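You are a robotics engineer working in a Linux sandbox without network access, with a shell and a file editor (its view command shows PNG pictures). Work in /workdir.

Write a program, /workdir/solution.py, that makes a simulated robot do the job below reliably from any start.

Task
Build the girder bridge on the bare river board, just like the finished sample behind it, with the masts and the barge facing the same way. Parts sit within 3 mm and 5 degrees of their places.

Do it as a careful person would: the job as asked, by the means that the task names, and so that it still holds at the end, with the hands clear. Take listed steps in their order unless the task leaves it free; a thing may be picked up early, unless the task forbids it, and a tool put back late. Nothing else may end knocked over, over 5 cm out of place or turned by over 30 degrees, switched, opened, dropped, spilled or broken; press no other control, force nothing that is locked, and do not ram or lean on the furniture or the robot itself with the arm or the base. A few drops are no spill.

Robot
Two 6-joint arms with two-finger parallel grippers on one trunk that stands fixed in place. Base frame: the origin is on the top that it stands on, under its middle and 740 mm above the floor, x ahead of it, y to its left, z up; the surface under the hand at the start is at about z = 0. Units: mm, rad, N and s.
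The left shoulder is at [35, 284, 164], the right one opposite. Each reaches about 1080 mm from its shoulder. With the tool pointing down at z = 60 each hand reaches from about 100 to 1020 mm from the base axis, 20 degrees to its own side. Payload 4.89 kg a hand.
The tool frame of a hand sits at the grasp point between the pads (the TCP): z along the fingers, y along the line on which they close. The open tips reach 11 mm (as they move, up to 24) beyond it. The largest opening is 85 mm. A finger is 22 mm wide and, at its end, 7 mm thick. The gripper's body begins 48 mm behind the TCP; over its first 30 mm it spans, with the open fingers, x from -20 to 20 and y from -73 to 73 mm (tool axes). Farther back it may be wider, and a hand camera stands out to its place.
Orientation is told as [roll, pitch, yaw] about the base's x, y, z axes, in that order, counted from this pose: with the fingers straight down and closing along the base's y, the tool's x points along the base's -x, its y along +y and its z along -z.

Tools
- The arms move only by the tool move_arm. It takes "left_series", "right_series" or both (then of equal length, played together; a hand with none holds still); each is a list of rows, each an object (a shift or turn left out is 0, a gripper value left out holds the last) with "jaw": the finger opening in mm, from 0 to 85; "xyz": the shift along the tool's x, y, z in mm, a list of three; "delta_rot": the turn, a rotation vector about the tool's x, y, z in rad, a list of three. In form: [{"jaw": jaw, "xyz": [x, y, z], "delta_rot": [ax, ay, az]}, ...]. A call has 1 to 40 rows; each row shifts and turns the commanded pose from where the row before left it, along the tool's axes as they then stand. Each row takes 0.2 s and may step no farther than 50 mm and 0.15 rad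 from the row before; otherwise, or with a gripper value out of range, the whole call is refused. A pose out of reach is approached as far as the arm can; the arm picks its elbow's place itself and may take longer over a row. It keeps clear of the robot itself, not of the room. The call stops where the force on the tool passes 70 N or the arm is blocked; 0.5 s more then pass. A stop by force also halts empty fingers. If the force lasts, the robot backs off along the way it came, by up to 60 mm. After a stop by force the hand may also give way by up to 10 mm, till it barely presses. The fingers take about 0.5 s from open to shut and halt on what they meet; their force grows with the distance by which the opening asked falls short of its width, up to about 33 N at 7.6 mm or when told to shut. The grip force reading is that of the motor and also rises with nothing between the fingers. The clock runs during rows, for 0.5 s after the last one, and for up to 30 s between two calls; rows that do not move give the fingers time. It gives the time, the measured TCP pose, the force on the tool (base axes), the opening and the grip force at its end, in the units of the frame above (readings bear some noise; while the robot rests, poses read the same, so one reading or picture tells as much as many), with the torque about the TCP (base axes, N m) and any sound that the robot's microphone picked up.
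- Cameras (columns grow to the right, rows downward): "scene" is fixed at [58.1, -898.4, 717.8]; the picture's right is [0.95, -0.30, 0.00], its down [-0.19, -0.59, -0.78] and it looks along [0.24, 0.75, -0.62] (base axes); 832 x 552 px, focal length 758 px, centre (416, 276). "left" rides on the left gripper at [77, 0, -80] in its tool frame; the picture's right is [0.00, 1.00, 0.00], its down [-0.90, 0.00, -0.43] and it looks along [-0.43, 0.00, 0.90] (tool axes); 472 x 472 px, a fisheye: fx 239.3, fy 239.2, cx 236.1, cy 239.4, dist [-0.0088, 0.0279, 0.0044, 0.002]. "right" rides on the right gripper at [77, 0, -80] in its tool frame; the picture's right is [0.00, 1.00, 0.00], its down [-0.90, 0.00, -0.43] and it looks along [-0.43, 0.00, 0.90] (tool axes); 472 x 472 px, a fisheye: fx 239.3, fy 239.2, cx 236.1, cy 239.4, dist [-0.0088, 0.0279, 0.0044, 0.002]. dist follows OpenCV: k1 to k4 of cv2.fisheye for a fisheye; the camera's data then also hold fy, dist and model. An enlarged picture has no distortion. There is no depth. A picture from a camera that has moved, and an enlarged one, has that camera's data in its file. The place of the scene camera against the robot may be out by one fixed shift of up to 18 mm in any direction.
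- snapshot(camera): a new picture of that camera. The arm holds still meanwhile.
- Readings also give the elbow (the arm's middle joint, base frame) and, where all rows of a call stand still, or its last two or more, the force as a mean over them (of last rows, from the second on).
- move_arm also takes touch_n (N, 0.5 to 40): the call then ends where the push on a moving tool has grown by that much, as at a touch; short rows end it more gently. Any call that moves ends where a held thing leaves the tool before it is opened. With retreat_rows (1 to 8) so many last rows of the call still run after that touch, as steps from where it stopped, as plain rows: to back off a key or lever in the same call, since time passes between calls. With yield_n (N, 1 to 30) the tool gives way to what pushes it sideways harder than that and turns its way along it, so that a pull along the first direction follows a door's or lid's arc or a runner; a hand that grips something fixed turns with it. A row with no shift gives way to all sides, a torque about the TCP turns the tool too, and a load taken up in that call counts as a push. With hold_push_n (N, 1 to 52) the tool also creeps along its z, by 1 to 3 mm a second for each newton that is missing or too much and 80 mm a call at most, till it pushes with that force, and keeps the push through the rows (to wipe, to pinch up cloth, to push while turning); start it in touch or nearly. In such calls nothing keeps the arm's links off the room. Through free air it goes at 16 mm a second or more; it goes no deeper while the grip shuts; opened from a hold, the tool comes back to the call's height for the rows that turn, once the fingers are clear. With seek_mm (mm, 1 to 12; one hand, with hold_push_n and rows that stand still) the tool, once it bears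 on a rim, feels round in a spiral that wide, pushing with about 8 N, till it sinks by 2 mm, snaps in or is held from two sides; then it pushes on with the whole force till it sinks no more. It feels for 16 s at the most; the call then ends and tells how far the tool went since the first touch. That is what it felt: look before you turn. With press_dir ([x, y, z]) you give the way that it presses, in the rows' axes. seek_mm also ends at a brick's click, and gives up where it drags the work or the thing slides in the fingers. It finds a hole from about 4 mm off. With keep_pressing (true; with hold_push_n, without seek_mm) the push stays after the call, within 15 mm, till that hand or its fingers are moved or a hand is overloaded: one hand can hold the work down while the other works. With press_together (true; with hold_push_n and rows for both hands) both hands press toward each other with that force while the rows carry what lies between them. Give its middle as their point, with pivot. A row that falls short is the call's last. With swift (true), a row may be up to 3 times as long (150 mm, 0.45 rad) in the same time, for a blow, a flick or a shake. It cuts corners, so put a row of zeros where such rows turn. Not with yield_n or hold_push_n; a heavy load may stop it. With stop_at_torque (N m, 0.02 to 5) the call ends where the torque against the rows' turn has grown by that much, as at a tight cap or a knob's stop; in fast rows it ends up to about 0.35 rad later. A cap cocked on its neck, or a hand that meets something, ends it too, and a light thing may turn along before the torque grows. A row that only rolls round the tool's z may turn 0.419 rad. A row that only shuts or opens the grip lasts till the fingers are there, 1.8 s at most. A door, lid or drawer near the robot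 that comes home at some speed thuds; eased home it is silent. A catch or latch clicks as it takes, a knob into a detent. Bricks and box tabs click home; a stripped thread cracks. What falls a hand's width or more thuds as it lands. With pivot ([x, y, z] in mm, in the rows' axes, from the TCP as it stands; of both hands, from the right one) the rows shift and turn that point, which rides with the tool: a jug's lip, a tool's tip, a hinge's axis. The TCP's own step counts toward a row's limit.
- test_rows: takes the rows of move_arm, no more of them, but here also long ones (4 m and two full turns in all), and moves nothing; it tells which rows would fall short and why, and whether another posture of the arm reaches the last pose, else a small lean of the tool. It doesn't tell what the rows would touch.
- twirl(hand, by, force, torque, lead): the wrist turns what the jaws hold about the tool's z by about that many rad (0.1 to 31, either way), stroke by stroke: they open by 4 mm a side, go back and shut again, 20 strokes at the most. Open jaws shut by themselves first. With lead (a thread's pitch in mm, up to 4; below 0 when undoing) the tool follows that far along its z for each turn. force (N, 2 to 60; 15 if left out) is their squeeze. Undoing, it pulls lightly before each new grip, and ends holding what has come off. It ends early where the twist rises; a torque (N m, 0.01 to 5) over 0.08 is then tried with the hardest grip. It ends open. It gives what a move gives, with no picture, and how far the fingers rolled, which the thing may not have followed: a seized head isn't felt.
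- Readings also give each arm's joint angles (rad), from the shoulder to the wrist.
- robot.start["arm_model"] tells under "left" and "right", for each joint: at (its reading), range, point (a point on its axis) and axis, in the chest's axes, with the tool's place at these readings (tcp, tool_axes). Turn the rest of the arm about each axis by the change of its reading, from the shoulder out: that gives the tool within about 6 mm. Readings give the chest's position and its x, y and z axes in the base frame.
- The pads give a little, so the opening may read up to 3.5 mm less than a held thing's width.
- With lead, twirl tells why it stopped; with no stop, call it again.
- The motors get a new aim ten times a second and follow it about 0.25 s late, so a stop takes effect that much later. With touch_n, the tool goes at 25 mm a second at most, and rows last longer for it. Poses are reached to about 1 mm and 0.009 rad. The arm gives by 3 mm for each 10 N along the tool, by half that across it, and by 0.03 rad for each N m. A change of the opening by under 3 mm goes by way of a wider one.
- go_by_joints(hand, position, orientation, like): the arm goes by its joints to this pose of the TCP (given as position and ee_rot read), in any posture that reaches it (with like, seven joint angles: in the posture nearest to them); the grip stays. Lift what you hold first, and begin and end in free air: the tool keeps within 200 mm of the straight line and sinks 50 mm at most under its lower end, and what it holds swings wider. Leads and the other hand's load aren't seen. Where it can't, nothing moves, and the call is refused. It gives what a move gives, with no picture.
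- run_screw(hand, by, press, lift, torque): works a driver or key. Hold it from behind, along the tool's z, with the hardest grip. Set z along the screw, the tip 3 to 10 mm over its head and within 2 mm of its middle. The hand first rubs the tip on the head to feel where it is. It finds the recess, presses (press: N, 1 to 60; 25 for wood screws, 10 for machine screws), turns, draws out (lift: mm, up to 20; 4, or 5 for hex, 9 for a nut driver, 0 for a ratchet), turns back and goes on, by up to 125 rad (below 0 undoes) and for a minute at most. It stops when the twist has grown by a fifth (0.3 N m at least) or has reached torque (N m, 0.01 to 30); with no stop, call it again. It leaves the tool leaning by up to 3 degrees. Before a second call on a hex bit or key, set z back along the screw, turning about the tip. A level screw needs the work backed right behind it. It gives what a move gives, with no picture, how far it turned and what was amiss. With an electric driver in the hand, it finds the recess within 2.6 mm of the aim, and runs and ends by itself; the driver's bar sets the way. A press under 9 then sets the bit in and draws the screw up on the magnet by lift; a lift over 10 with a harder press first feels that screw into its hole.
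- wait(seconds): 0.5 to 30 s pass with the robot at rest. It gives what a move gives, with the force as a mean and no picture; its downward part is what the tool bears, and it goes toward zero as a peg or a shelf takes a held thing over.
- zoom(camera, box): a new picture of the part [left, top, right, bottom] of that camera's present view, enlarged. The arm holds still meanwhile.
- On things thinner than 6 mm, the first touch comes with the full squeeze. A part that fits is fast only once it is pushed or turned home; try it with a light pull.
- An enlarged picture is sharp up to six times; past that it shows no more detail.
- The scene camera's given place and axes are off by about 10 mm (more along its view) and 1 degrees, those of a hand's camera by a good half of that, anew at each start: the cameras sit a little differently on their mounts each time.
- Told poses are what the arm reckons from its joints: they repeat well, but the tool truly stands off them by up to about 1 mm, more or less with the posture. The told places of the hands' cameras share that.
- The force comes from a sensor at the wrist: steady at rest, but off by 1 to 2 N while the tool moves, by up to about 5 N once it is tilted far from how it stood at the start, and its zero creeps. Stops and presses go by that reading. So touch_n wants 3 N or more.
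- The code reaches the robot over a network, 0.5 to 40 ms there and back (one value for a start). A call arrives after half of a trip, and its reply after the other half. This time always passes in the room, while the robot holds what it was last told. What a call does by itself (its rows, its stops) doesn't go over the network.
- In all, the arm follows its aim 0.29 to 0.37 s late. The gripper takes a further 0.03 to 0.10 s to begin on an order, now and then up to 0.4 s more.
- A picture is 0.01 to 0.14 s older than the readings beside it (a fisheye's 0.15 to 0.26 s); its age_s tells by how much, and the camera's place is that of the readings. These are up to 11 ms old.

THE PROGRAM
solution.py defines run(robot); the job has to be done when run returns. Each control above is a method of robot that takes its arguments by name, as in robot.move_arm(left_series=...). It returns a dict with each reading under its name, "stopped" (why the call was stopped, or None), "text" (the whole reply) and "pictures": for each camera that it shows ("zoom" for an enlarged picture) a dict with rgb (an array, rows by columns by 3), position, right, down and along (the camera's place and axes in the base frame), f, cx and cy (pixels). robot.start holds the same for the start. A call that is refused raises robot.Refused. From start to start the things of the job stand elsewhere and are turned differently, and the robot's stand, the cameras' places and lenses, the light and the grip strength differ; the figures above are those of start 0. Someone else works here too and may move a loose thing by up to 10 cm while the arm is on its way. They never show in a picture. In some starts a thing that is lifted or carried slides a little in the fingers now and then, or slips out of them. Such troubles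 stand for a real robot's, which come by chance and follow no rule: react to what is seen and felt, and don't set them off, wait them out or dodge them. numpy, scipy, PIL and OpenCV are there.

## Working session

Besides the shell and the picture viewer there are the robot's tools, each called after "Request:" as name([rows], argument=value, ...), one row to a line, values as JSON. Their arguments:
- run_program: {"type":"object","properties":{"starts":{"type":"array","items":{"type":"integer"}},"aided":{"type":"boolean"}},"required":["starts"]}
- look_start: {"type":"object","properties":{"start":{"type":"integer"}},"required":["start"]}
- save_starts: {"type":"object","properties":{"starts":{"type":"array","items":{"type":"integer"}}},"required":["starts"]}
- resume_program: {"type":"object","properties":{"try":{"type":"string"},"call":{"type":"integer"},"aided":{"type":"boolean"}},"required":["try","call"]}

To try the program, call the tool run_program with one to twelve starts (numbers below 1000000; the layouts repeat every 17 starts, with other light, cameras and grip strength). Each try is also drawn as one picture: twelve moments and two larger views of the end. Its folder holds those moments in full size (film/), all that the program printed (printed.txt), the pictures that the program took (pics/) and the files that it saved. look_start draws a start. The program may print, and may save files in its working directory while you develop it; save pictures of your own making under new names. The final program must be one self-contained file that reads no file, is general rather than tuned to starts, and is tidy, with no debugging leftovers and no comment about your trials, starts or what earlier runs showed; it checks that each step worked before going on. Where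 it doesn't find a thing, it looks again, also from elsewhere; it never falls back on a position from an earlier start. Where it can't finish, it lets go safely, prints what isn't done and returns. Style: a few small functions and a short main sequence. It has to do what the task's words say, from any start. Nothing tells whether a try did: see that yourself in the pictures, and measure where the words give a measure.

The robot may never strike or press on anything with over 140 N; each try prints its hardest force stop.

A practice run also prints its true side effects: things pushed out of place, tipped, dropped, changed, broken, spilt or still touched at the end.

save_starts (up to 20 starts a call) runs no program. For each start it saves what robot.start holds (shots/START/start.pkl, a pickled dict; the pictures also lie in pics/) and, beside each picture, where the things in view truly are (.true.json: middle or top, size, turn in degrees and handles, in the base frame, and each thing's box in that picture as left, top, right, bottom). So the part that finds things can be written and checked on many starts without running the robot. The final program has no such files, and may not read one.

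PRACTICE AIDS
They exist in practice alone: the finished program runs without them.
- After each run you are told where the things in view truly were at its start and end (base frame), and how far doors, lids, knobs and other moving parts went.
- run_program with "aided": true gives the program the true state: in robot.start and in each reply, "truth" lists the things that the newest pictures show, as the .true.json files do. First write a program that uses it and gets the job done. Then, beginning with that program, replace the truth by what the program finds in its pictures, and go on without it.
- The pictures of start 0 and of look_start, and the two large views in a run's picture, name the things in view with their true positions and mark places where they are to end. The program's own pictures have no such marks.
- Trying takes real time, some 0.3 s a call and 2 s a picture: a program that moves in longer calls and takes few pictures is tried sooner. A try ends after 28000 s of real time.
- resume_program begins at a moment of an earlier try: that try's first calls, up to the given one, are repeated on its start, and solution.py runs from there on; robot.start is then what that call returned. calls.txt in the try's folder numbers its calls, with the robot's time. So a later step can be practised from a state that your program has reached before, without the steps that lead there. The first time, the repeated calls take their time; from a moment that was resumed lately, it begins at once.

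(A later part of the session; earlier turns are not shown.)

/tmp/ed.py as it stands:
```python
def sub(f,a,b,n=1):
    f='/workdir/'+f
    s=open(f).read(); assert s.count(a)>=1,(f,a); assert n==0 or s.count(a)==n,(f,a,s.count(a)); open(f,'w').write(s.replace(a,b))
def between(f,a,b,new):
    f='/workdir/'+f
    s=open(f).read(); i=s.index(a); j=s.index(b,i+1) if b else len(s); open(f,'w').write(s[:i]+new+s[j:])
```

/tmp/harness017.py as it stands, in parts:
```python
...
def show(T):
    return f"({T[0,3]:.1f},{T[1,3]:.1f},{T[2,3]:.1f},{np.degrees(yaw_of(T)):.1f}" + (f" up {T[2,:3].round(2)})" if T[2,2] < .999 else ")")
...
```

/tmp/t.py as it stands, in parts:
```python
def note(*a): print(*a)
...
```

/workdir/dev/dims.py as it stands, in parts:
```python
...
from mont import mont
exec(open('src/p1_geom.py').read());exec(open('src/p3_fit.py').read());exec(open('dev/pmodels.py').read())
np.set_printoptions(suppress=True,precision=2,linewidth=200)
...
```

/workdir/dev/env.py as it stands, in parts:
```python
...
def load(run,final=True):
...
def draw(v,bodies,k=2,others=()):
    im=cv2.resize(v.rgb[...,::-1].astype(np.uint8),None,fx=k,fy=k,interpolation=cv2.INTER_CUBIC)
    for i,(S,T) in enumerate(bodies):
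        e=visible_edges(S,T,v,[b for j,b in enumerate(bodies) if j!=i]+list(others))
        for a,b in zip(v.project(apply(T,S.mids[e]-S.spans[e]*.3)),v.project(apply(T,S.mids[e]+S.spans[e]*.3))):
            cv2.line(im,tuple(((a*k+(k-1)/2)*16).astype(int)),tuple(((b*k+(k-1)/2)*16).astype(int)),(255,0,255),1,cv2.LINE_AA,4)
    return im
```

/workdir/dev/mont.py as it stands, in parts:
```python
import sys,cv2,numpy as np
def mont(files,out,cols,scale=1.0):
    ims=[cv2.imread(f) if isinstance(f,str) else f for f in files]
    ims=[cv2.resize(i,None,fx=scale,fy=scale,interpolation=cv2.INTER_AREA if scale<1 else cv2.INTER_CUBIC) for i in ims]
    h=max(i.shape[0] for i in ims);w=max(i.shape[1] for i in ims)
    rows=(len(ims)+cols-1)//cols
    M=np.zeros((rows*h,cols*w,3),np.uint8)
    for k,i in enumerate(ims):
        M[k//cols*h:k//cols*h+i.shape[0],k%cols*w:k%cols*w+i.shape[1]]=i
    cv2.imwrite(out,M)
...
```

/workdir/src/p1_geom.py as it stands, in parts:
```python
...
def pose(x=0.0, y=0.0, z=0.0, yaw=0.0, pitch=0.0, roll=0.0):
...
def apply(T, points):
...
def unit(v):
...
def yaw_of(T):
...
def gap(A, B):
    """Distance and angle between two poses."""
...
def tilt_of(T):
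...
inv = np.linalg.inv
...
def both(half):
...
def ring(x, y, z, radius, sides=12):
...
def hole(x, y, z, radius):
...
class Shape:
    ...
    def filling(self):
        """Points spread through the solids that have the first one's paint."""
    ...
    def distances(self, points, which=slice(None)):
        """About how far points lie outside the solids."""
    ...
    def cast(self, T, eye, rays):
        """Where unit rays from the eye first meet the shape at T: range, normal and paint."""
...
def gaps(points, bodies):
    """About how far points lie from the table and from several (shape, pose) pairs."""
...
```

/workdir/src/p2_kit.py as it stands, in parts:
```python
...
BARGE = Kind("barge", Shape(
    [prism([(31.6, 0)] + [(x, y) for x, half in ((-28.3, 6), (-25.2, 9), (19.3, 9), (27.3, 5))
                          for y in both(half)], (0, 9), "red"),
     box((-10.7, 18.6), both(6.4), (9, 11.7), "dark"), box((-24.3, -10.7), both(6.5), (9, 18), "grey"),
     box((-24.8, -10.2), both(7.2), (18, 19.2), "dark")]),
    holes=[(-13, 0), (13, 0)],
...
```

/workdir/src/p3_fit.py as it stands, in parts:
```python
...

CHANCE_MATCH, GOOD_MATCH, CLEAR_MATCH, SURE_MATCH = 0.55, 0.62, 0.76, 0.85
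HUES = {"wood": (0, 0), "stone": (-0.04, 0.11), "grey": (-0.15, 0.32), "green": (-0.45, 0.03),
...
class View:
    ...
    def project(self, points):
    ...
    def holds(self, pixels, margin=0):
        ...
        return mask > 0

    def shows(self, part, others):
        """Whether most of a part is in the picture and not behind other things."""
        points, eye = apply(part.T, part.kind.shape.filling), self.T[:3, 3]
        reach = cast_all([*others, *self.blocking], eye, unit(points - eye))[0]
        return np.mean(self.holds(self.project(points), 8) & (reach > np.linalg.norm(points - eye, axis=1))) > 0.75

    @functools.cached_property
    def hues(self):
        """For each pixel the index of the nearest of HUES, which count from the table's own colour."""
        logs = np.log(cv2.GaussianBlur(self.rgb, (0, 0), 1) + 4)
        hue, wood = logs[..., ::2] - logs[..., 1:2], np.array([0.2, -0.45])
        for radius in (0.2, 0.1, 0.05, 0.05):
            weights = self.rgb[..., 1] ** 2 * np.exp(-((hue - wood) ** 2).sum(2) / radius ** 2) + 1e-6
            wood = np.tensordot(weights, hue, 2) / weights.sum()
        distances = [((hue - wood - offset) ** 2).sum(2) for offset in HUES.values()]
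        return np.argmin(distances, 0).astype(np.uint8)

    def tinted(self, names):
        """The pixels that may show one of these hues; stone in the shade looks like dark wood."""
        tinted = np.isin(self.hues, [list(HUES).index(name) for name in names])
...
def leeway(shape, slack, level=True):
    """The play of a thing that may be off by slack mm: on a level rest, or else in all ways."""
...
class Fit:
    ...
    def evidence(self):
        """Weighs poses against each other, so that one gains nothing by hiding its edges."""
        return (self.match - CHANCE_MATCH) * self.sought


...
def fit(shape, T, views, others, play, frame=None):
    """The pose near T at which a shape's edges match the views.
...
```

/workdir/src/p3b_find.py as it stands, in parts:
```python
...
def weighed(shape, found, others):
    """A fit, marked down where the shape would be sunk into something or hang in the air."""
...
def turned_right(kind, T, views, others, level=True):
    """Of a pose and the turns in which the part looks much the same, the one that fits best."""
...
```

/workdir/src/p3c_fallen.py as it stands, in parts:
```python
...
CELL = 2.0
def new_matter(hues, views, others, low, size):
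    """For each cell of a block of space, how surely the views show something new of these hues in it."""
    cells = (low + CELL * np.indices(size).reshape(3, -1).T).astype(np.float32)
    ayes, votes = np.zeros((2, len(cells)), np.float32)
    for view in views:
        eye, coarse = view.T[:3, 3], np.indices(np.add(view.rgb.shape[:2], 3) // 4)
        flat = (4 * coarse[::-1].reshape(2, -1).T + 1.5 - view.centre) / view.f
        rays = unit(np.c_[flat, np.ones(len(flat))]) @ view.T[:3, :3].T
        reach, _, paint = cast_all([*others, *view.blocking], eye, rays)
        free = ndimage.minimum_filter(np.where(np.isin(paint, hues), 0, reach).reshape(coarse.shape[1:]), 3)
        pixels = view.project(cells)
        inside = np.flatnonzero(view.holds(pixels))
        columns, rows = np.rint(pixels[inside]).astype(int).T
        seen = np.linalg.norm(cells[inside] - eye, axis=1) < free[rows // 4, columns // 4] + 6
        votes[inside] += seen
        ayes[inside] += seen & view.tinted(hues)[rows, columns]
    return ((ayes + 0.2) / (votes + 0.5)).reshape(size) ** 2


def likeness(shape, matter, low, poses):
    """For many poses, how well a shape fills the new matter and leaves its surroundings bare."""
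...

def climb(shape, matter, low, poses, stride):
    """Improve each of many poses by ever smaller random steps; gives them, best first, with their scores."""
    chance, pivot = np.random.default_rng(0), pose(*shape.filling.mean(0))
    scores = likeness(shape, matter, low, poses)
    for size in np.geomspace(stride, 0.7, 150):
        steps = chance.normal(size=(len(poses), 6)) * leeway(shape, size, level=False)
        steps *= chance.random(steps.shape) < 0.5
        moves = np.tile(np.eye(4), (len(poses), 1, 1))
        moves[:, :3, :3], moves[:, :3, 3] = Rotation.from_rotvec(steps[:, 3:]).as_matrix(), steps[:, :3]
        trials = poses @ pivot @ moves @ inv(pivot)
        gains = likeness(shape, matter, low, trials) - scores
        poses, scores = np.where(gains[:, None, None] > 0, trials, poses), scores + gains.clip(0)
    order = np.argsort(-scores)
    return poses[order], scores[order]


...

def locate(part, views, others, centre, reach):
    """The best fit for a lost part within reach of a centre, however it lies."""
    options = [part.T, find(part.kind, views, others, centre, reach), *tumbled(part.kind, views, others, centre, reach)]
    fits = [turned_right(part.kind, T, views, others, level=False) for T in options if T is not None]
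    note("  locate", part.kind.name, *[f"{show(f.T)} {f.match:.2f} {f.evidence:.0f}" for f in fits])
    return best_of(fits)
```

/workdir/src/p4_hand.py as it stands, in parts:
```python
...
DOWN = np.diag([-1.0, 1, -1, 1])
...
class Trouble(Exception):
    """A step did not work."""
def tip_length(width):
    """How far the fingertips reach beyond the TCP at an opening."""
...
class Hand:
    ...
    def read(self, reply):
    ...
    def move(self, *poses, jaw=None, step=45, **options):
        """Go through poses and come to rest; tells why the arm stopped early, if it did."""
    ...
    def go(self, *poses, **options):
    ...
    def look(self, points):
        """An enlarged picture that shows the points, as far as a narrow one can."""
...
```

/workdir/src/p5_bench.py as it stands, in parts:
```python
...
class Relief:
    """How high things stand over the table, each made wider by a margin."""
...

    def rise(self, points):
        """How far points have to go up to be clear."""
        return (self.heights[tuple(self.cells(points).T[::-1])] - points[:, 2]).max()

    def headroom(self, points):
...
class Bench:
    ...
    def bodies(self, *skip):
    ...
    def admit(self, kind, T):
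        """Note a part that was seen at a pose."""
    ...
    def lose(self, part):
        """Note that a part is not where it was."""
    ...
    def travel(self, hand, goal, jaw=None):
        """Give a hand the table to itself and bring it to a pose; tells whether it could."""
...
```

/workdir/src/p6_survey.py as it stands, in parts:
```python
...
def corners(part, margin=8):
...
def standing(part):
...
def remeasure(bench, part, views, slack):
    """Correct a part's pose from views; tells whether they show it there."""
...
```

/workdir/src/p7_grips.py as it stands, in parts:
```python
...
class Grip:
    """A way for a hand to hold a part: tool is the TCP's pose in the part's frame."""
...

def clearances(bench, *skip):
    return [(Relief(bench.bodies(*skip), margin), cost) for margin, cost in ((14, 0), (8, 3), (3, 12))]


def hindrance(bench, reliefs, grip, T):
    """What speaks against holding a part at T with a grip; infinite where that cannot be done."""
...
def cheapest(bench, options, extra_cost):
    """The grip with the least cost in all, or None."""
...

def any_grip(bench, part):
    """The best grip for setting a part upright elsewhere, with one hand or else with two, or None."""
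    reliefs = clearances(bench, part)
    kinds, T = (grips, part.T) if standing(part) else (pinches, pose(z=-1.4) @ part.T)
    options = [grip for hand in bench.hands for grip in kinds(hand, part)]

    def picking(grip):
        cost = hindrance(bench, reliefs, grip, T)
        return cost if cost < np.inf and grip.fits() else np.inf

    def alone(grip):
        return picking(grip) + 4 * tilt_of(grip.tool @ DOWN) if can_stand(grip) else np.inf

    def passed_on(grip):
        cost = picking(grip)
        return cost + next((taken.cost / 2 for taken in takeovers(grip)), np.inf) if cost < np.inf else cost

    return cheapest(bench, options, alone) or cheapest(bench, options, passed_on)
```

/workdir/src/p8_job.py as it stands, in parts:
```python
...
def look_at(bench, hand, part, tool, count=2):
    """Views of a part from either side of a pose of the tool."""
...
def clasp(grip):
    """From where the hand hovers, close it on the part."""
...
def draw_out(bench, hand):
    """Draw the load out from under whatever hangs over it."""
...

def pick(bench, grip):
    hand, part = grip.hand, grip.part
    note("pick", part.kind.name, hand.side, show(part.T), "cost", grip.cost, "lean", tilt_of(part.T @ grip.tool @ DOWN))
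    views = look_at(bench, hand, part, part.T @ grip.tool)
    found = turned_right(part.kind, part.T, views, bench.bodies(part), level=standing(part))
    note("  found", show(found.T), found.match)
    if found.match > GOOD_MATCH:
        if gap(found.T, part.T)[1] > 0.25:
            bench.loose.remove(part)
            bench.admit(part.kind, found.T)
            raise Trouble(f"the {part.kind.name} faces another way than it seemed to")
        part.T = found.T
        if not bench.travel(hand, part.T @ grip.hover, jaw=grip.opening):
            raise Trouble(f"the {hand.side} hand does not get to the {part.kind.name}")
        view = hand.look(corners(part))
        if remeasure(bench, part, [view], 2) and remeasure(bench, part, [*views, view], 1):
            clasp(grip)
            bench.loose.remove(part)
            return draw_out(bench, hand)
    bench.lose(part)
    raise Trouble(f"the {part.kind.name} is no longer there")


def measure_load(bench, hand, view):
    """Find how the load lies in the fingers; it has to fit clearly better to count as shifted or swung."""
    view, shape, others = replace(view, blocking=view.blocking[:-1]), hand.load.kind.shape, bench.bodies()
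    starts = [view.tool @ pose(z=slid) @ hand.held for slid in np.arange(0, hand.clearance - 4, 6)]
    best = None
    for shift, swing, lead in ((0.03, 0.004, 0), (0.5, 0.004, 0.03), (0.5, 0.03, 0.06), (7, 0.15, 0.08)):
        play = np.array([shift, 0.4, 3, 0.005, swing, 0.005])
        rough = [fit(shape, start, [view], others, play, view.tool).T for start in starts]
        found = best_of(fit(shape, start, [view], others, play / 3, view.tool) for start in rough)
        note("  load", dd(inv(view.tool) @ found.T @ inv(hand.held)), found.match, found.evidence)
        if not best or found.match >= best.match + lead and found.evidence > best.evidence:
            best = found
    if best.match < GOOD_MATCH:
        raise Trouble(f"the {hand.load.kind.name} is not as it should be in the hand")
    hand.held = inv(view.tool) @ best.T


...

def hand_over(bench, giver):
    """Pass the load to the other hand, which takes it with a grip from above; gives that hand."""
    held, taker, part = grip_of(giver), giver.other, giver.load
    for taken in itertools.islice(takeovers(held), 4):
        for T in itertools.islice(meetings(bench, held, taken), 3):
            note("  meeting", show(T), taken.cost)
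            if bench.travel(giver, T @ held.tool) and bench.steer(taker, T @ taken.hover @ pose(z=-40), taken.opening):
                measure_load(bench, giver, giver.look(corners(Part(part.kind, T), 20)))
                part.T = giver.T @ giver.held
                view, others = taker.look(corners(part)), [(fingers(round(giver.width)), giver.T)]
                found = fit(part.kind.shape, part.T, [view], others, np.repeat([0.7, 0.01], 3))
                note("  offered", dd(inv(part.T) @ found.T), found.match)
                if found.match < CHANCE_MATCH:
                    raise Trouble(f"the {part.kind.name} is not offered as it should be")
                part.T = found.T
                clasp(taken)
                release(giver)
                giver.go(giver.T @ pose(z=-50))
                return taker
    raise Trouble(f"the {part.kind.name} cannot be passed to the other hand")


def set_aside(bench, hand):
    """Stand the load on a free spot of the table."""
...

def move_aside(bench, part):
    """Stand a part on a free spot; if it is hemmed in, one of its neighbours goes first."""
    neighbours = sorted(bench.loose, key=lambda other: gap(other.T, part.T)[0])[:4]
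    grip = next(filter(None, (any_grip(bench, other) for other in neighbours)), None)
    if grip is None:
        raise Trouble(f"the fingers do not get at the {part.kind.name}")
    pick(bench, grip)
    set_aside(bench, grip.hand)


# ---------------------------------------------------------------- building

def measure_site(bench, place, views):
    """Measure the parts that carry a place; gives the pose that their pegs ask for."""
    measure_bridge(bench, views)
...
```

View /tmp/v.png

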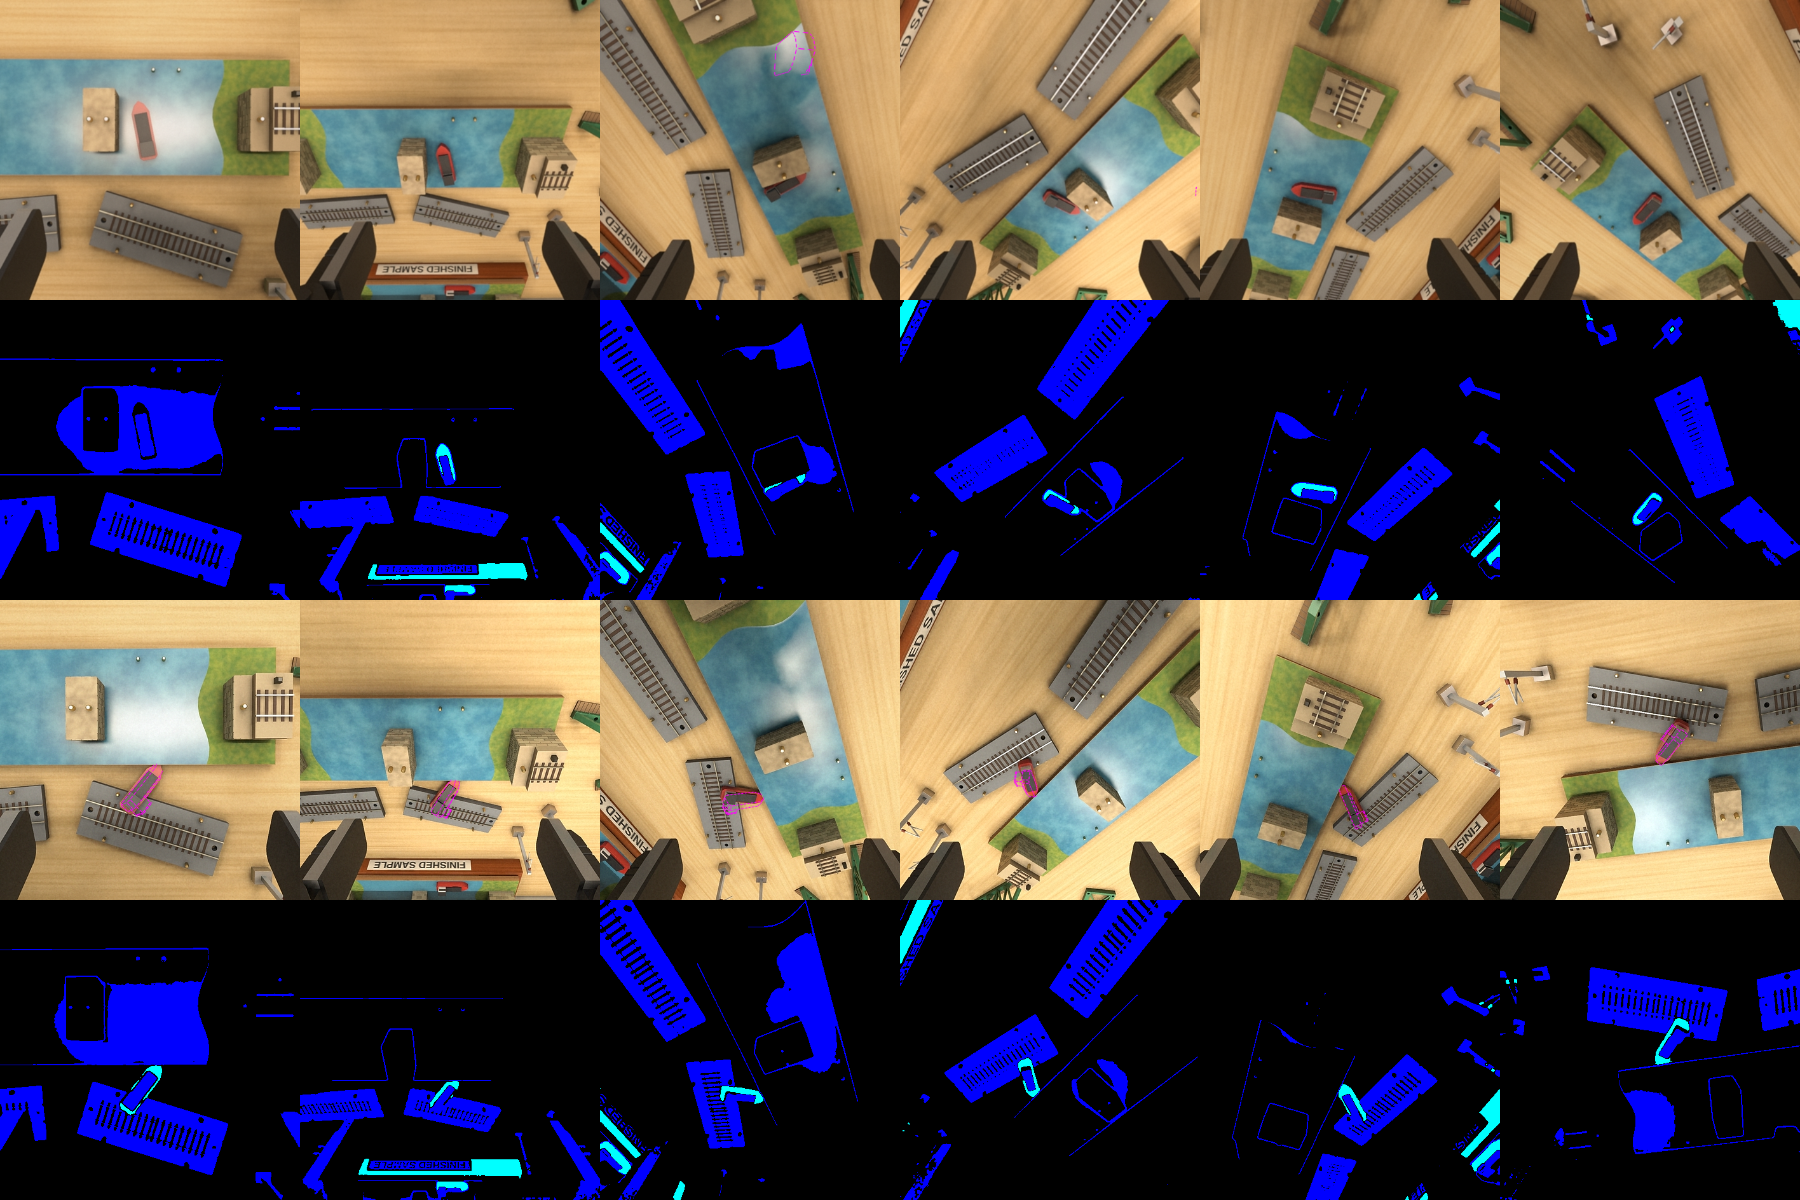

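```bash
cd /workdir; export OMP_NUM_THREADS=1 OPENBLAS_NUM_THREADS=1; cat > /tmp/e4.py <<'EOF'
exec(open('/tmp/ed.py').read())
sub('src/p3_fit.py','return (self.match - CHANCE_MATCH) * self.sought','return (self.match - CHANCE_MATCH) * (self.sought if self.match > CHANCE_MATCH else 1)')
sub('src/p3c_fallen.py','((ayes + 0.2) / (votes + 0.5))','((ayes + 0.3) / (votes + 0.9))')
between('src/p3c_fallen.py','def climb(','def locate','''def climb(shape, matter, low, poses, stride, tipping=1):
    """Improve each of many poses by ever smaller random steps; gives them, best first, with their scores."""
    chance, scores = np.random.default_rng(0), likeness(shape, matter, low, poses)
    for size in np.geomspace(stride, 0.7, 150):
        steps = chance.normal(size=(len(poses), 6)) * leeway(shape, size, level=False) * (1, 1, 1, tipping, tipping, 1)
        steps *= chance.random(steps.shape) < 0.5
        trials = centred(shape, poses @ np.r_[shape.heart, 1] + np.c_[steps[:, :3], 0 * scores],
                         Rotation.from_rotvec(steps[:, 3:]).as_matrix() @ poses[:, :3, :3])
        gains = likeness(shape, matter, low, trials) - scores
        poses, scores = np.where(gains[:, None, None] > 0, trials, poses), scores + gains.clip(0)
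    order = np.argsort(-scores)
    return poses[order], scores[order]


def centred(shape, places, axes):
    """Many poses, given by the places of a shape's heart and by their axes."""
    poses = np.tile(np.eye(4), (len(axes), 1, 1))
    poses[:, :3, :3], poses[:, :3, 3] = axes, places[..., :3] - axes @ shape.heart
    return poses


def levelled(axes):
    """Axes turned so that the most upright of them is plumb."""
    steepest = axes[:, abs(axes[2]).argmax()]
    return Rotation.align_vectors([(0, 0, np.sign(steepest[2]))], [steepest])[0].as_matrix() @ axes


def tumbled(kind, views, others, centre, reach):
    """The few poses within reach of a centre in which a part that lies anyhow is most likely."""
    shape, low, chance = kind.shape, np.r_[centre[:2] - reach, 0], np.random.default_rng(0)
    hues = ["red", "grey"] if kind is BARGE else [shape.paints[0]]
    matter = new_matter(hues, views, others, low, (int(2 * reach / CELL),) * 2 + (85,))
    cells = low + CELL * np.argwhere(matter > 0.5)
    if not len(cells):
        return []
    matter, axes = (matter + ndimage.gaussian_filter(matter, 1.5)) / 2, Rotation.random(20000, random_state=0)
    places = chance.choice(cells, len(axes)) - axes.apply(chance.choice(shape.filling, len(axes)) - shape.heart)
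    poses = centred(shape, places, axes.as_matrix())
    poses, scores = climb(shape, matter, low, poses[np.argsort(-likeness(shape, matter, low, poses))[:400]], 10)
    poses, fits = poses[scores > scores[0] / 2], []
    for _ in range(3):
        if len(poses) and not any(found.match > CLEAR_MATCH for found in fits):
            place, turns = apply(poses[0], shape.heart), Rotation.create_group("O").as_matrix()
            for axes, tipping in ((levelled(poses[0, :3, :3]), 0), (poses[0, :3, :3], 1)):
                turned, scores = climb(shape, matter, low, centred(shape, place, axes @ turns), 3, tipping)
                fits += [weighed(shape, fit(shape, T, views, others, leeway(shape, 2.5, level=False)), others)
                         for T in turned[scores > scores[0] - 0.15][:12]]
                note("  tumbled", show(turned[0]), scores[0], len(fits), max(f.match for f in fits))
            poses = poses[np.linalg.norm(poses[:, :3] @ np.r_[shape.heart, 1] - place, axis=1) > 30]
    return [found.T for found in sorted(fits, key=lambda found: -found.evidence)[:3]]


''')
sub('src/p1_geom.py','''    @functools.cached_property
    def core(self):''','''    @functools.cached_property
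    def heart(self):
        return self.filling.mean(0)

    @functools.cached_property
    def core(self):''')
EOF
python /tmp/e4.py
(python /tmp/loc.py 017_start4{4,5,6,8,9} 017_start5{1,5} > /tmp/locA2.txt 2>&1 &) ; timeout 570 python /tmp/loc.py 017_start5{2,3,4} > /tmp/locB2.txt 2>&1; cat /tmp/locA2.txt /tmp/locB2.txt
```

```text
start44 58 6 pier OLD (160.1,-165.0,14.1,-8.9 up [ 1. -0.  0.]) 0.94 NEW (160.1,-165.0,14.1,171.1 up [-1.  0.  0.]) 0.94 100 24s rough2
start45 90 6 barge OLD (363.6,102.2,13.0,-37.1 up [-0.03  0.06 -1.  ]) 0.73 NEW (365.0,101.6,8.9,142.5 up [-0.26 -0.1   0.96]) 0.82 87 17s rough2
start45 96 6 barge OLD (566.5,112.0,52.5,-90.4 up [-0.02 -0.08 -1.  ]) 0.76 NEW (365.1,101.4,8.2,142.1 up [-0.26 -0.07  0.96]) 0.76 70 20s rough2
start45 102 6 barge OLD (321.7,92.8,137.1,163.7 up [-0.99  0.02  0.11]) 0.45 NEW (365.3,101.7,8.7,142.3 up [-0.25 -0.08  0.96]) 0.81 68 25s rough6
start45 108 6 barge OLD (365.4,101.9,8.8,142.8 up [-0.26 -0.11  0.96]) 0.80 NEW (365.4,101.9,8.8,142.8 up [-0.26 -0.11  0.96]) 0.80 72 21s rough2
start45 135 6 barge OLD (294.2,89.6,13.3,-168.9) 0.75 NEW (294.3,89.6,13.4,-168.9) 0.75 59 17s rough2
start45 141 6 barge OLD (566.5,112.0,42.5,89.9) 0.74 NEW (294.3,89.6,13.1,-168.7) 0.72 60 16s rough2
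start45 147 6 barge OLD (294.3,91.6,20.5,10.7 up [ 0.   -0.48 -0.88]) 0.67 NEW (294.5,89.3,12.6,-168.9) 0.80 69 14s rough2
start45 153 6 barge OLD (293.8,88.5,24.9,11.8 up [-0.09  0.29 -0.95]) 0.75 NEW (294.2,89.6,12.8,-169.2) 0.75 56 15s rough2
start45 159 6 barge OLD (293.9,90.7,12.6,-168.2 up [-0.   -0.06  1.  ]) 0.69 NEW (294.0,89.8,12.5,-168.9) 0.73 55 16s rough2
start45 191 6 barge OLD (493.3,-34.8,16.1,121.0 up [-0.24  0.06 -0.97]) 0.88 NEW (493.3,-34.8,15.9,120.2 up [-0.23  0.01 -0.97]) 0.85 63 19s rough2
start45 220 6 barge OLD (355.6,136.2,0.8,98.5) 0.78 NEW (355.6,136.2,0.7,98.5) 0.78 74 18s rough2
start45 243 6 barge OLD (352.8,140.8,0.7,106.2) 0.79 NEW (352.9,140.9,0.6,106.3) 0.79 76 15s rough2
start45 338 6 mast OLD (410.2,90.7,0.3,149.8) 0.89 NEW (410.2,90.6,0.2,149.7) 0.89 89 73s rough6
start46 91 6 barge OLD (357.7,75.4,12.7,52.7) 0.84 NEW (357.7,75.4,12.7,52.7) 0.84 90 14s rough2
start46 143 6 barge OLD (527.1,-124.8,16.3,61.0 up [-0.23  0.04 -0.97]) 0.82 NEW (527.0,-124.7,16.2,60.5 up [-0.23  0.01 -0.97]) 0.82 52 18s rough2
start46 171 6 barge OLD (437.4,8.9,0.0,105.3) 0.88 NEW (437.4,8.9,0.0,105.3) 0.88 112 12s rough2
start46 209 6 deck OLD (419.9,60.3,0.6,88.6) 0.85 NEW (419.9,60.3,0.6,88.6) 0.85 733 20s rough2
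start48 89 6 barge OLD (194.7,58.2,12.4,95.2) 0.79 NEW (195.1,58.3,12.2,95.4) 0.80 80 10s rough2
start48 122 6 barge OLD (367.6,-34.2,15.8,-60.9 up [-0.23 -0.06 -0.97]) 0.83 NEW (367.6,-34.2,15.8,-60.8 up [-0.23 -0.06 -0.97]) 0.82 54 11s rough2
start48 150 6 barge OLD (336.7,-23.4,8.6,-20.6 up [ 0. -1.  0.]) 0.89 NEW (336.7,-23.4,8.6,-20.4 up [ 0. -1.  0.]) 0.89 90 10s rough2
start48 178 6 barge OLD (228.5,74.7,12.4,74.4) 0.80 NEW (228.4,74.7,12.4,74.4) 0.80 77 8s rough2
start48 210 6 barge OLD (372.7,-125.8,15.2,120.0 up [-0.23  0.01 -0.97]) 0.85 NEW (372.7,-125.8,15.2,120.1 up [-0.23  0.01 -0.97]) 0.85 60 10s rough2
start48 258 6 deck OLD (286.8,129.3,6.6,115.0 up [0.04 0.12 0.99]) 0.97 NEW (286.8,129.3,6.6,-65.0 up [-0.04 -0.12  0.99]) 0.97 978 34s rough2
start48 289 6 deck OLD (411.3,-193.4,16.8,120.2 up [-0. -0. -1.]) 0.99 NEW (411.3,-193.4,16.8,120.2 up [-0. -0. -1.]) 0.99 194 46s rough2
start49 59 6 barge OLD (501.2,-392.4,-0.1,-169.8) 0.85 NEW (501.2,-392.4,-0.1,-169.8) 0.85 94 10s rough2
start49 76 6 pier OLD (501.3,-192.1,14.2,177.6 up [1. 0. 0.]) 0.92 NEW (501.3,-192.0,14.2,177.6 up [ 1.  0. -0.]) 0.92 100 16s rough2
start52 91 6 barge OLD (403.1,42.3,7.0,129.5 up [0.2  0.2  0.96]) 0.75 NEW (403.1,42.3,7.0,129.5 up [0.2  0.21 0.96]) 0.74 61 18s rough2
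start52 97 6 barge OLD (402.5,42.1,7.5,130.0 up [0.19 0.26 0.95]) 0.82 NEW (402.5,42.1,7.5,130.0 up [0.19 0.26 0.94]) 0.81 86 16s rough2
start52 133 6 deck OLD (491.9,-140.2,-0.4,88.8) 0.94 NEW (491.9,-140.2,-0.4,88.8) 0.94 962 34s rough2
start52 191 6 girder OLD (359.9,75.3,66.0,90.0) 0.79 NEW (359.9,75.3,66.0,90.0) 0.79 290 45s rough2
start52 212 6 girder OLD (290.1,95.0,23.3,-90.6 up [ 0.16 -0.    0.99]) 0.82 NEW (290.1,95.0,23.3,-90.6 up [ 0.16 -0.    0.99]) 0.82 299 47s rough2
start52 282 6 mast OLD (406.2,-116.1,-0.7,-94.2) 0.82 NEW (406.2,-116.1,-0.8,-94.2) 0.83 64 75s rough2
start53 80 6 abutment OLD (458.0,101.0,0.3,153.8) 0.88 NEW (458.0,101.0,0.3,153.8) 0.88 321 33s rough2
start53 110 6 barge OLD (401.5,43.6,7.7,137.7 up [0.23 0.18 0.96]) 0.75 NEW (401.5,43.6,7.7,137.7 up [0.23 0.18 0.96]) 0.75 61 17s rough2
start53 116 6 barge OLD (612.4,62.4,51.1,-90.3 up [ 0.01  0.75 -0.66]) 0.69 NEW (401.2,43.4,8.4,138.4 up [0.23 0.2  0.95]) 0.76 74 17s rough2
start53 122 6 barge OLD (401.9,43.3,7.9,137.6 up [0.22 0.17 0.96]) 0.74 NEW (401.8,43.5,7.9,137.7 up [0.23 0.17 0.96]) 0.74 55 16s rough2
start53 128 6 barge OLD (401.7,43.6,7.6,137.8 up [0.22 0.2  0.96]) 0.71 NEW (401.7,43.6,7.6,137.8 up [0.22 0.19 0.96]) 0.71 51 18s rough2
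start53 134 6 barge OLD (401.2,43.7,7.8,137.9 up [0.23 0.18 0.96]) 0.73 NEW (401.2,43.7,7.9,137.9 up [0.23 0.18 0.96]) 0.73 60 15s rough2
start53 170 6 deck OLD (407.2,-85.5,7.3,-90.0 up [ 0.   -0.25  0.97]) 0.91 NEW (407.2,-85.5,7.3,-90.0 up [ 0.   -0.25  0.97]) 0.91 805 39s rough2
start53 225 6 deck OLD (398.5,72.4,9.4,90.0 up [-0.    0.3   0.95]) 0.92 NEW (398.5,72.4,9.4,-90.0 up [ 0.   -0.3   0.95]) 0.92 825 36s rough2
start53 252 6 deck OLD (396.2,70.3,9.8,-90.0 up [-0.   -0.32  0.95]) 0.91 NEW (396.2,70.3,9.8,90.0 up [0.   0.32 0.95]) 0.91 829 40s rough2
start53 283 6 deck OLD (490.4,-81.1,17.6,-60.0 up [-0.  0. -1.]) 0.94 NEW (490.4,-81.1,17.6,120.0 up [ 0. -0. -1.]) 0.94 176 48s rough2
start53 320 6 girder OLD (274.2,-109.6,12.4,-90.8) 0.76 NEW (274.2,-109.6,12.4,-90.8) 0.76 244 29s rough6
start54 91 6 barge OLD (375.0,22.9,12.5,132.2) 0.84 NEW (375.0,22.9,12.5,132.2) 0.84 78 9s rough2
start54 117 6 barge OLD (238.0,-64.2,-0.1,95.5) 0.83 NEW (238.0,-64.2,-0.1,95.5) 0.84 93 10s rough2
```

```bash
cd /workdir; export OMP_NUM_THREADS=1 OPENBLAS_NUM_THREADS=1; cat > /tmp/m.py <<'EOF'
exec(open('/workdir/dev/env.py').read())
ims=[];cands=[]
for run in ['017_start48','017_start45','017_start46','017_start53']:
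    V,hands=load(run)
    for i,v in enumerate(V):
        if v.who not in ('look_at','pick','hand_over'): continue
        for n,T in v.log['known']:
            if n=='barge' and not v.log['past']:
                c=apply(T,BARGE.shape.middle); d=c-v.T[:3,3]
                if np.linalg.norm(d)<260 and v.holds(v.project(apply(T,BARGE.shape.mids))).all():
                    f=fit(BARGE.shape,T,[v],[],leeway(BARGE.shape,1,False)); 
                    if f.match>.68 and f.sought>12: cands.append((unit(d)@T[:3,:3],run,i,v,f))
                v.rgb=v.file
print(len(cands))
sel=[cands[0]]
while len(sel)<9: sel.append(max(cands,key=lambda c:min(np.linalg.norm(c[0]-s[0]) for s in sel)))
for d,run,i,v,f in sel:
    px=v.project(apply(f.T,BARGE.shape.mids));c=(px.min(0)+px.max(0))/2;h=np.ptp(px,axis=0).max()*.58
    im=draw(v,[(BARGE.shape,f.T)],k=3);M=np.array([[250/(3*h),0,250-250*c[0]/h],[0,250/(3*h),250-250*c[1]/h]])
    im=cv2.warpAffine(im,M,(500,500));cv2.putText(im,f'{run} {i} {f.match:.2f}',(5,490),0,.5,(0,0,255),1); ims.append(im)
mont(ims,'/tmp/v.png',3)
EOF
python /tmp/m.py
```

```text
114
```

View /tmp/v.png

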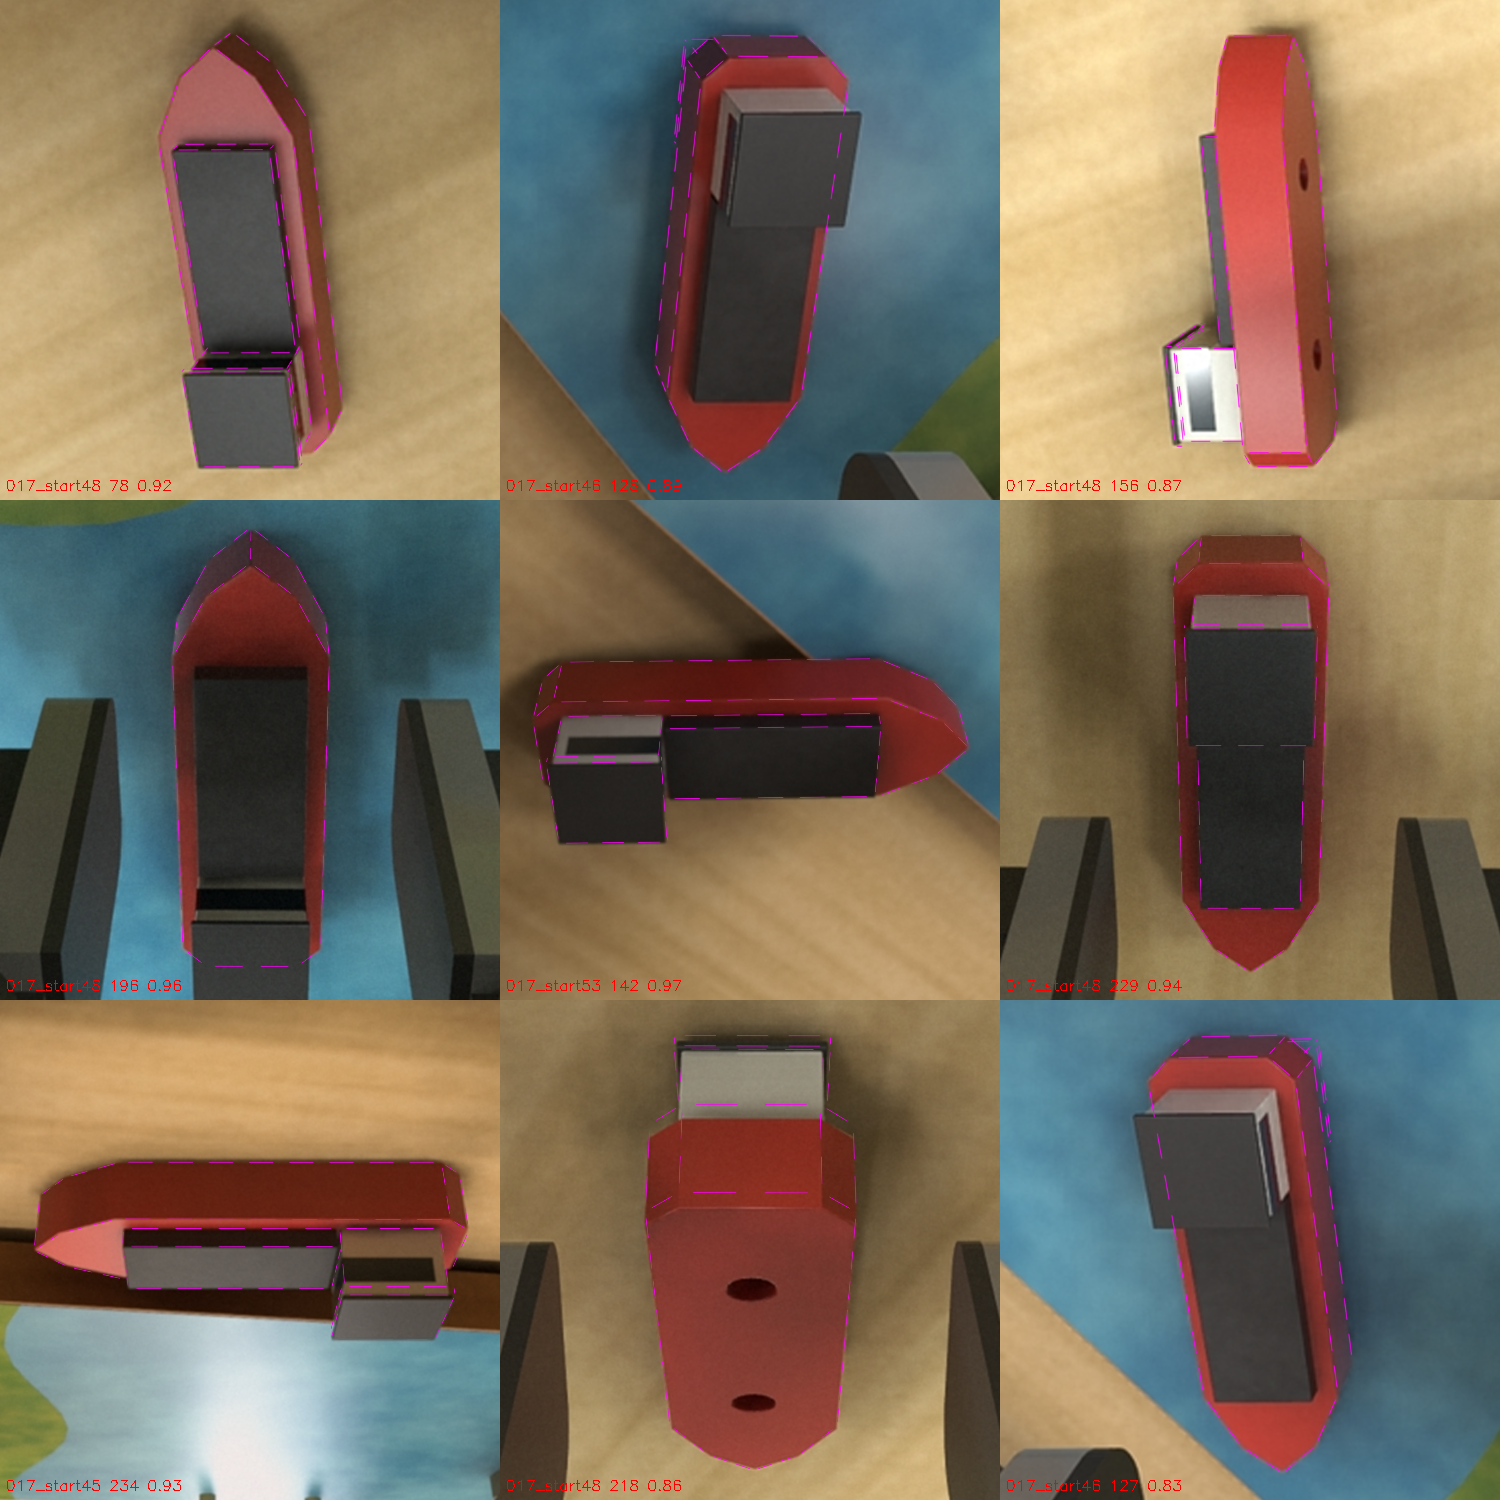

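```bash
cd /workdir; export OMP_NUM_THREADS=1 OPENBLAS_NUM_THREADS=1; cat > /tmp/e5.py <<'EOF'
exec(open('/tmp/ed.py').read())
sub('src/p2_kit.py','''(18, 19.2), "dark")]),''','''(18, 19.2), "dark")] + [hole(x, 0, 0, 2.2) for x in both(13)]),''')
sub('src/p3_fit.py','CHANCE_MATCH, GOOD_MATCH, CLEAR_MATCH, SURE_MATCH = 0.55, 0.62, 0.76, 0.85','CHANCE_MATCH, GOOD_MATCH, FAIR_MATCH, CLEAR_MATCH, SURE_MATCH = 0.55, 0.62, 0.7, 0.76, 0.85')
sub('src/p6_survey.py','not any(found.match > CLEAR_MATCH for found in fits)','not any(found.match > FAIR_MATCH for found in fits)')
sub('src/p3c_fallen.py','not any(found.match > CLEAR_MATCH for found in fits)','not any(found.match > FAIR_MATCH for found in fits)')
sub('src/p7_grips.py','''def clearances(''','''def presses(hand, part):
    """The closed fingertips on top of a low part, near its middle."""
    shape = part.kind.shape
    points = apply(part.T, shape.filling[::6])
    for point in points:
        reach, normal, _ = shape.cast(part.T, point + (0, 0, 500), np.array([[0, 0, -1.0]]))
        top, off_centre = point[2] + 500 - reach[0], np.linalg.norm((point - points.mean(0))[:2])
        if normal[0, 2] > 0.85 and top < points[:, 2].min() + 24:
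            for yaw, lean in itertools.product(np.arange(12) * np.pi / 6, (0, 0.4, -0.4)):
                tips = pose(*point[:2], top + 27 * lean ** 2, yaw, lean) @ DOWN
                yield Grip(hand, part, inv(part.T) @ tips @ pose(z=-tip_length(0)), 0, off_centre / 4 + 15 * abs(lean), 0)


def clearances(''')
sub('src/p7_grips.py','''def any_grip(bench, part):
    """The best grip for setting a part upright elsewhere, with one hand or else with two, or None."""
    reliefs = clearances(bench, part)
    kinds, T = (grips, part.T) if standing(part) else (pinches, pose(z=-1.4) @ part.T)
    options = [grip for hand in bench.hands for grip in kinds(hand, part)]
''','''def any_grip(bench, part):
    """The best grip for setting a part upright elsewhere, with one hand or else with two, or None."""
    reliefs = clearances(bench, part)
    kinds, T = (grips, part.T) if standing(part) else (pinches, pose(z=-1.4) @ part.T)
    options = [grip for hand in bench.hands for grip in kinds(hand, part)]
''')
s=open('/workdir/src/p7_grips.py').read()+'''

def ways_out(bench, part):
    """The level shifts along which a part slides freely to where it has more room, the best first."""
    others, points, ways = bench.bodies(part), apply(part.T, part.kind.shape.core), []
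    crowd, floor = Relief(others, 30), min(gaps(points, others).min(), 0) - 1.2

    def crowding(shift):
        return np.mean(crowd.over(points + shift) > 3)

    for direction in np.array(ring(0, 0, 0, 1, 16)) @ pose(yaw=np.pi / 16 - yaw_of(bench.board.T))[:3, :3]:
        shifts = np.outer(np.arange(5, 81, 5), direction)
        free = gaps(np.vstack(points + shifts[:, None]), others).reshape(len(shifts), -1).min(1) > floor
        ways += [(crowding(shift) + np.linalg.norm(shift) / 400, shift) for shift in shifts[free.cumprod() > 0][3::2]]
    return [shift for cost, shift in sorted(ways, key=lambda way: way[0]) if cost < crowding(0)]


def sliding(bench, part):
    """A press on a part and a shift with which it can be slid into the open, or None."""
    reliefs, options = clearances(bench, part), [grip for hand in bench.hands for grip in presses(hand, part)]
    for shift in ways_out(bench, part)[:6] if options else []:
        way = [pose(*share * shift) @ part.T for share in (0, 0.5, 1)]
        press = cheapest(bench, options, lambda grip: max(hindrance(bench, reliefs, grip, T) for T in way))
        if press:
            return press, shift
'''
open('/workdir/src/p7_grips.py','w').write(s)
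sub('src/p5_bench.py','''    def rise(self, points):
        """How far points have to go up to be clear."""
        return (self.heights[tuple(self.cells(points).T[::-1])] - points[:, 2]).max()
''','''    def over(self, points):
        """How high things stand over each point."""
        return self.heights[tuple(self.cells(points).T[::-1])] - points[:, 2]

    def rise(self, points):
        """How far points have to go up to be clear."""
        return self.over(points).max()
''')
between('src/p8_job.py','def pick(bench','def measure_load','''def approach(bench, grip):
    """Make sure that a part lies as it did, and bring the hand over it."""
    hand, part = grip.hand, grip.part
    note("pick", part.kind.name, hand.side, show(part.T), "cost", grip.cost, "lean", tilt_of(part.T @ grip.tool @ DOWN))
    views = look_at(bench, hand, part, part.T @ grip.tool)
    found = turned_right(part.kind, part.T, views, bench.bodies(part), level=standing(part))
    note("  found", show(found.T), found.match)
    if found.match > GOOD_MATCH:
        if gap(found.T, part.T)[1] > 0.25:
            bench.loose.remove(part)
            bench.admit(part.kind, found.T)
            raise Trouble(f"the {part.kind.name} faces another way than it seemed to")
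        part.T = found.T
        if not bench.travel(hand, part.T @ grip.hover, jaw=grip.opening):
            raise Trouble(f"the {hand.side} hand does not get to the {part.kind.name}")
        view = hand.look(corners(part))
        if remeasure(bench, part, [view], 2) and remeasure(bench, part, [*views, view], 1):
            return
    bench.lose(part)
    raise Trouble(f"the {part.kind.name} is no longer there")


def pick(bench, grip):
    approach(bench, grip)
    clasp(grip)
    bench.loose.remove(grip.part)
    draw_out(bench, grip.hand)


def slide(bench, press, shift):
    """Press lightly on a part and slide it along; it is looked for anew afterwards."""
    hand, part = press.hand, press.part
    approach(bench, press)
    note("  slide", shift)
    hand.move(part.T @ press.tool @ pose(z=6), step=2, touch_n=4)
    hand.move(pose(*shift) @ hand.T, step=5, hold_push_n=3.5, press_dir=(-hand.T[2, :3]).tolist())
    part.T = pose(*shift) @ part.T
    bench.lose(part)
    hand.go(part.T @ press.hover, step=10)


''')
between('src/p8_job.py','def move_aside(','''

# ---------------------------------------------------------------- building''','''def move_aside(bench, part):
    """Stand a part on a free spot; if it is hemmed in, it is slid out, or else a neighbour goes first."""
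    def distance(other):
        return gaps(apply(other.T, other.kind.shape.core) + (0, 0, 0), [(part.kind.shape, part.T)], table=False).min()

    for other in sorted(bench.loose, key=distance):
        if distance(other) < 80:
            if grip := any_grip(bench, other):
                pick(bench, grip)
                return set_aside(bench, grip.hand)
            if way := sliding(bench, other):
                return slide(bench, *way)
    raise Trouble(f"the fingers do not get at the {part.kind.name}")
''')
sub('src/p8_job.py','''        return gaps(apply(other.T, other.kind.shape.core) + (0, 0, 0), [(part.kind.shape, part.T)], table=False).min()''','''        return part.kind.shape.distances(apply(inv(part.T) @ other.T, other.kind.shape.core)).min()''')
EOF
python /tmp/e5.py; cat /tmp/resc.py; cat /tmp/plan.py
```

```text
import sys; sys.path.insert(0,'/tmp')
from plan import *
def rests(kind):
    pts=np.vstack([p for p,_ in kind.shape.solids]); hull=ConvexHull(pts); com=kind.shape.filling.mean(0); out=[]
    for s,e in zip(hull.simplices,hull.equations):
        p=com-(com@e[:3]+e[3])*e[:3]; w=np.linalg.lstsq(np.vstack([pts[s].T,np.ones(3)]),np.r_[p,1],rcond=None)[0]
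        if w.min()>-1e-6 and not any(abs(e[:3]@o[0])>.999 and e[:3]@o[0]>0 for o in out):
            R=Rotation.align_vectors([[0,0,-1]],[e[:3]])[0]; T=twist(np.r_[0,0,0,R.as_rotvec()]); T[2,3]=-apply(T,pts)[:,2].min(); T[:2,3]=-apply(T,com)[:2]
            out.append((e[:3],T))
    return out
if __name__=='__main__':
  for kind in KINDS:
    for n,rest in rests(kind):
        if n[2]<-.99 or (kind not in (BARGE,GIRDER) and n[2]<.999): continue
        res=[];t=time.time()
        for yaw in (0.3,2.0,4.0):
            b=mk(0);b.loose=[];part=Part(kind,pose(430,-120,0,yaw)@rest);b.loose.append(part)
            g=any_grip(b,part)
            if g is None: res.append('NONE');continue
            h=g.hand;b.loose.remove(part);h.T=part.T@g.tool;h.load=part;h.held=inv(g.tool);h.width=g.width-1
            r=f"{h.side[0]} w{g.width:.0f} c{g.cost:.0f} lean{np.degrees(tilt_of(h.T@DOWN)):.0f}"
            held=grip_of(h)
            if can_stand(held):
                T=free_spot(b,held); r+=f" stand{np.degrees(tilt_of(g.tool@DOWN)):.0f} {T is not None}"
            else:
                tk=next(takeovers(held),None); m=tk and next(meetings(b,held,tk),None)
                r+=f" pass c{tk.cost:.0f} a{np.degrees(np.arccos(tk.tool[:3,2]@g.tool[:3,2])):.0f} {None if m is None else m[:3,3].round()}" if tk else ' nopass'
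            res.append(r)
        print(kind.name,n.round(1),' | '.join(res),f'{time.time()-t:.0f}s',flush=True)
exec(open('/workdir/dev/env.py').read())
class R: pass
def mk(s):
    r=R();r.start=pickle.load(open(f'/workdir/shots/{s}/start.pkl','rb'))
    b=Bench(r);P=truth(s);b.board.T=[p for p in P if p.kind is BOARD][0].T;b.loose=[p for p in P if p.kind is not BOARD]
    b.sample.T=b.board.T@pose(0,335);b.back=corners(b.sample,0)[:,0].max()-5
    return b
if __name__=='__main__':
  for s in map(int,sys.argv[1:]):
    b=mk(s);out=[];t=time.time();tr=0
    for pl in b.places:
        goal=b.board.T@pl.seat
        g=direct_grip(b,[p for p in b.loose if p.kind is pl.kind],goal)
        if g is None:
            out.append(pl.kind.name[:3]+':NONE');b.loose.remove([p for p in b.loose if p.kind is pl.kind][0])
        else:
            rl=clearances(b,g.part);turn=best_turn(b,g,goal)
            b.active=h=g.hand;b.loose.remove(g.part);h.T=g.part.T@g.tool;h.load=g.part;h.held=inv(g.tool);h.width=g.width
            t1=time.time();rs=b.low_routes(h,pose(z=HOVER)@goal@turn@g.tool);tr+=time.time()-t1
            z=np.array([(T@h.held)[2,3] for T in rs[0]]) if rs else np.zeros(1)
            out.append(f"{pl.kind.name[:3]}:{g.hand.side[0]}{g.cost:.0f}/{hindrance(b,rl,g,g.part.T)}/{hindrance(b,rl,g,goal@turn)}".replace('0/0/0','')+f"[{len(z)},{(z<20).mean():.1f},{z.max():.0f}]");h.load=None
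        pl.T=goal
    print(s,' '.join(out),round(time.time()-t),round(tr),flush=True)
```

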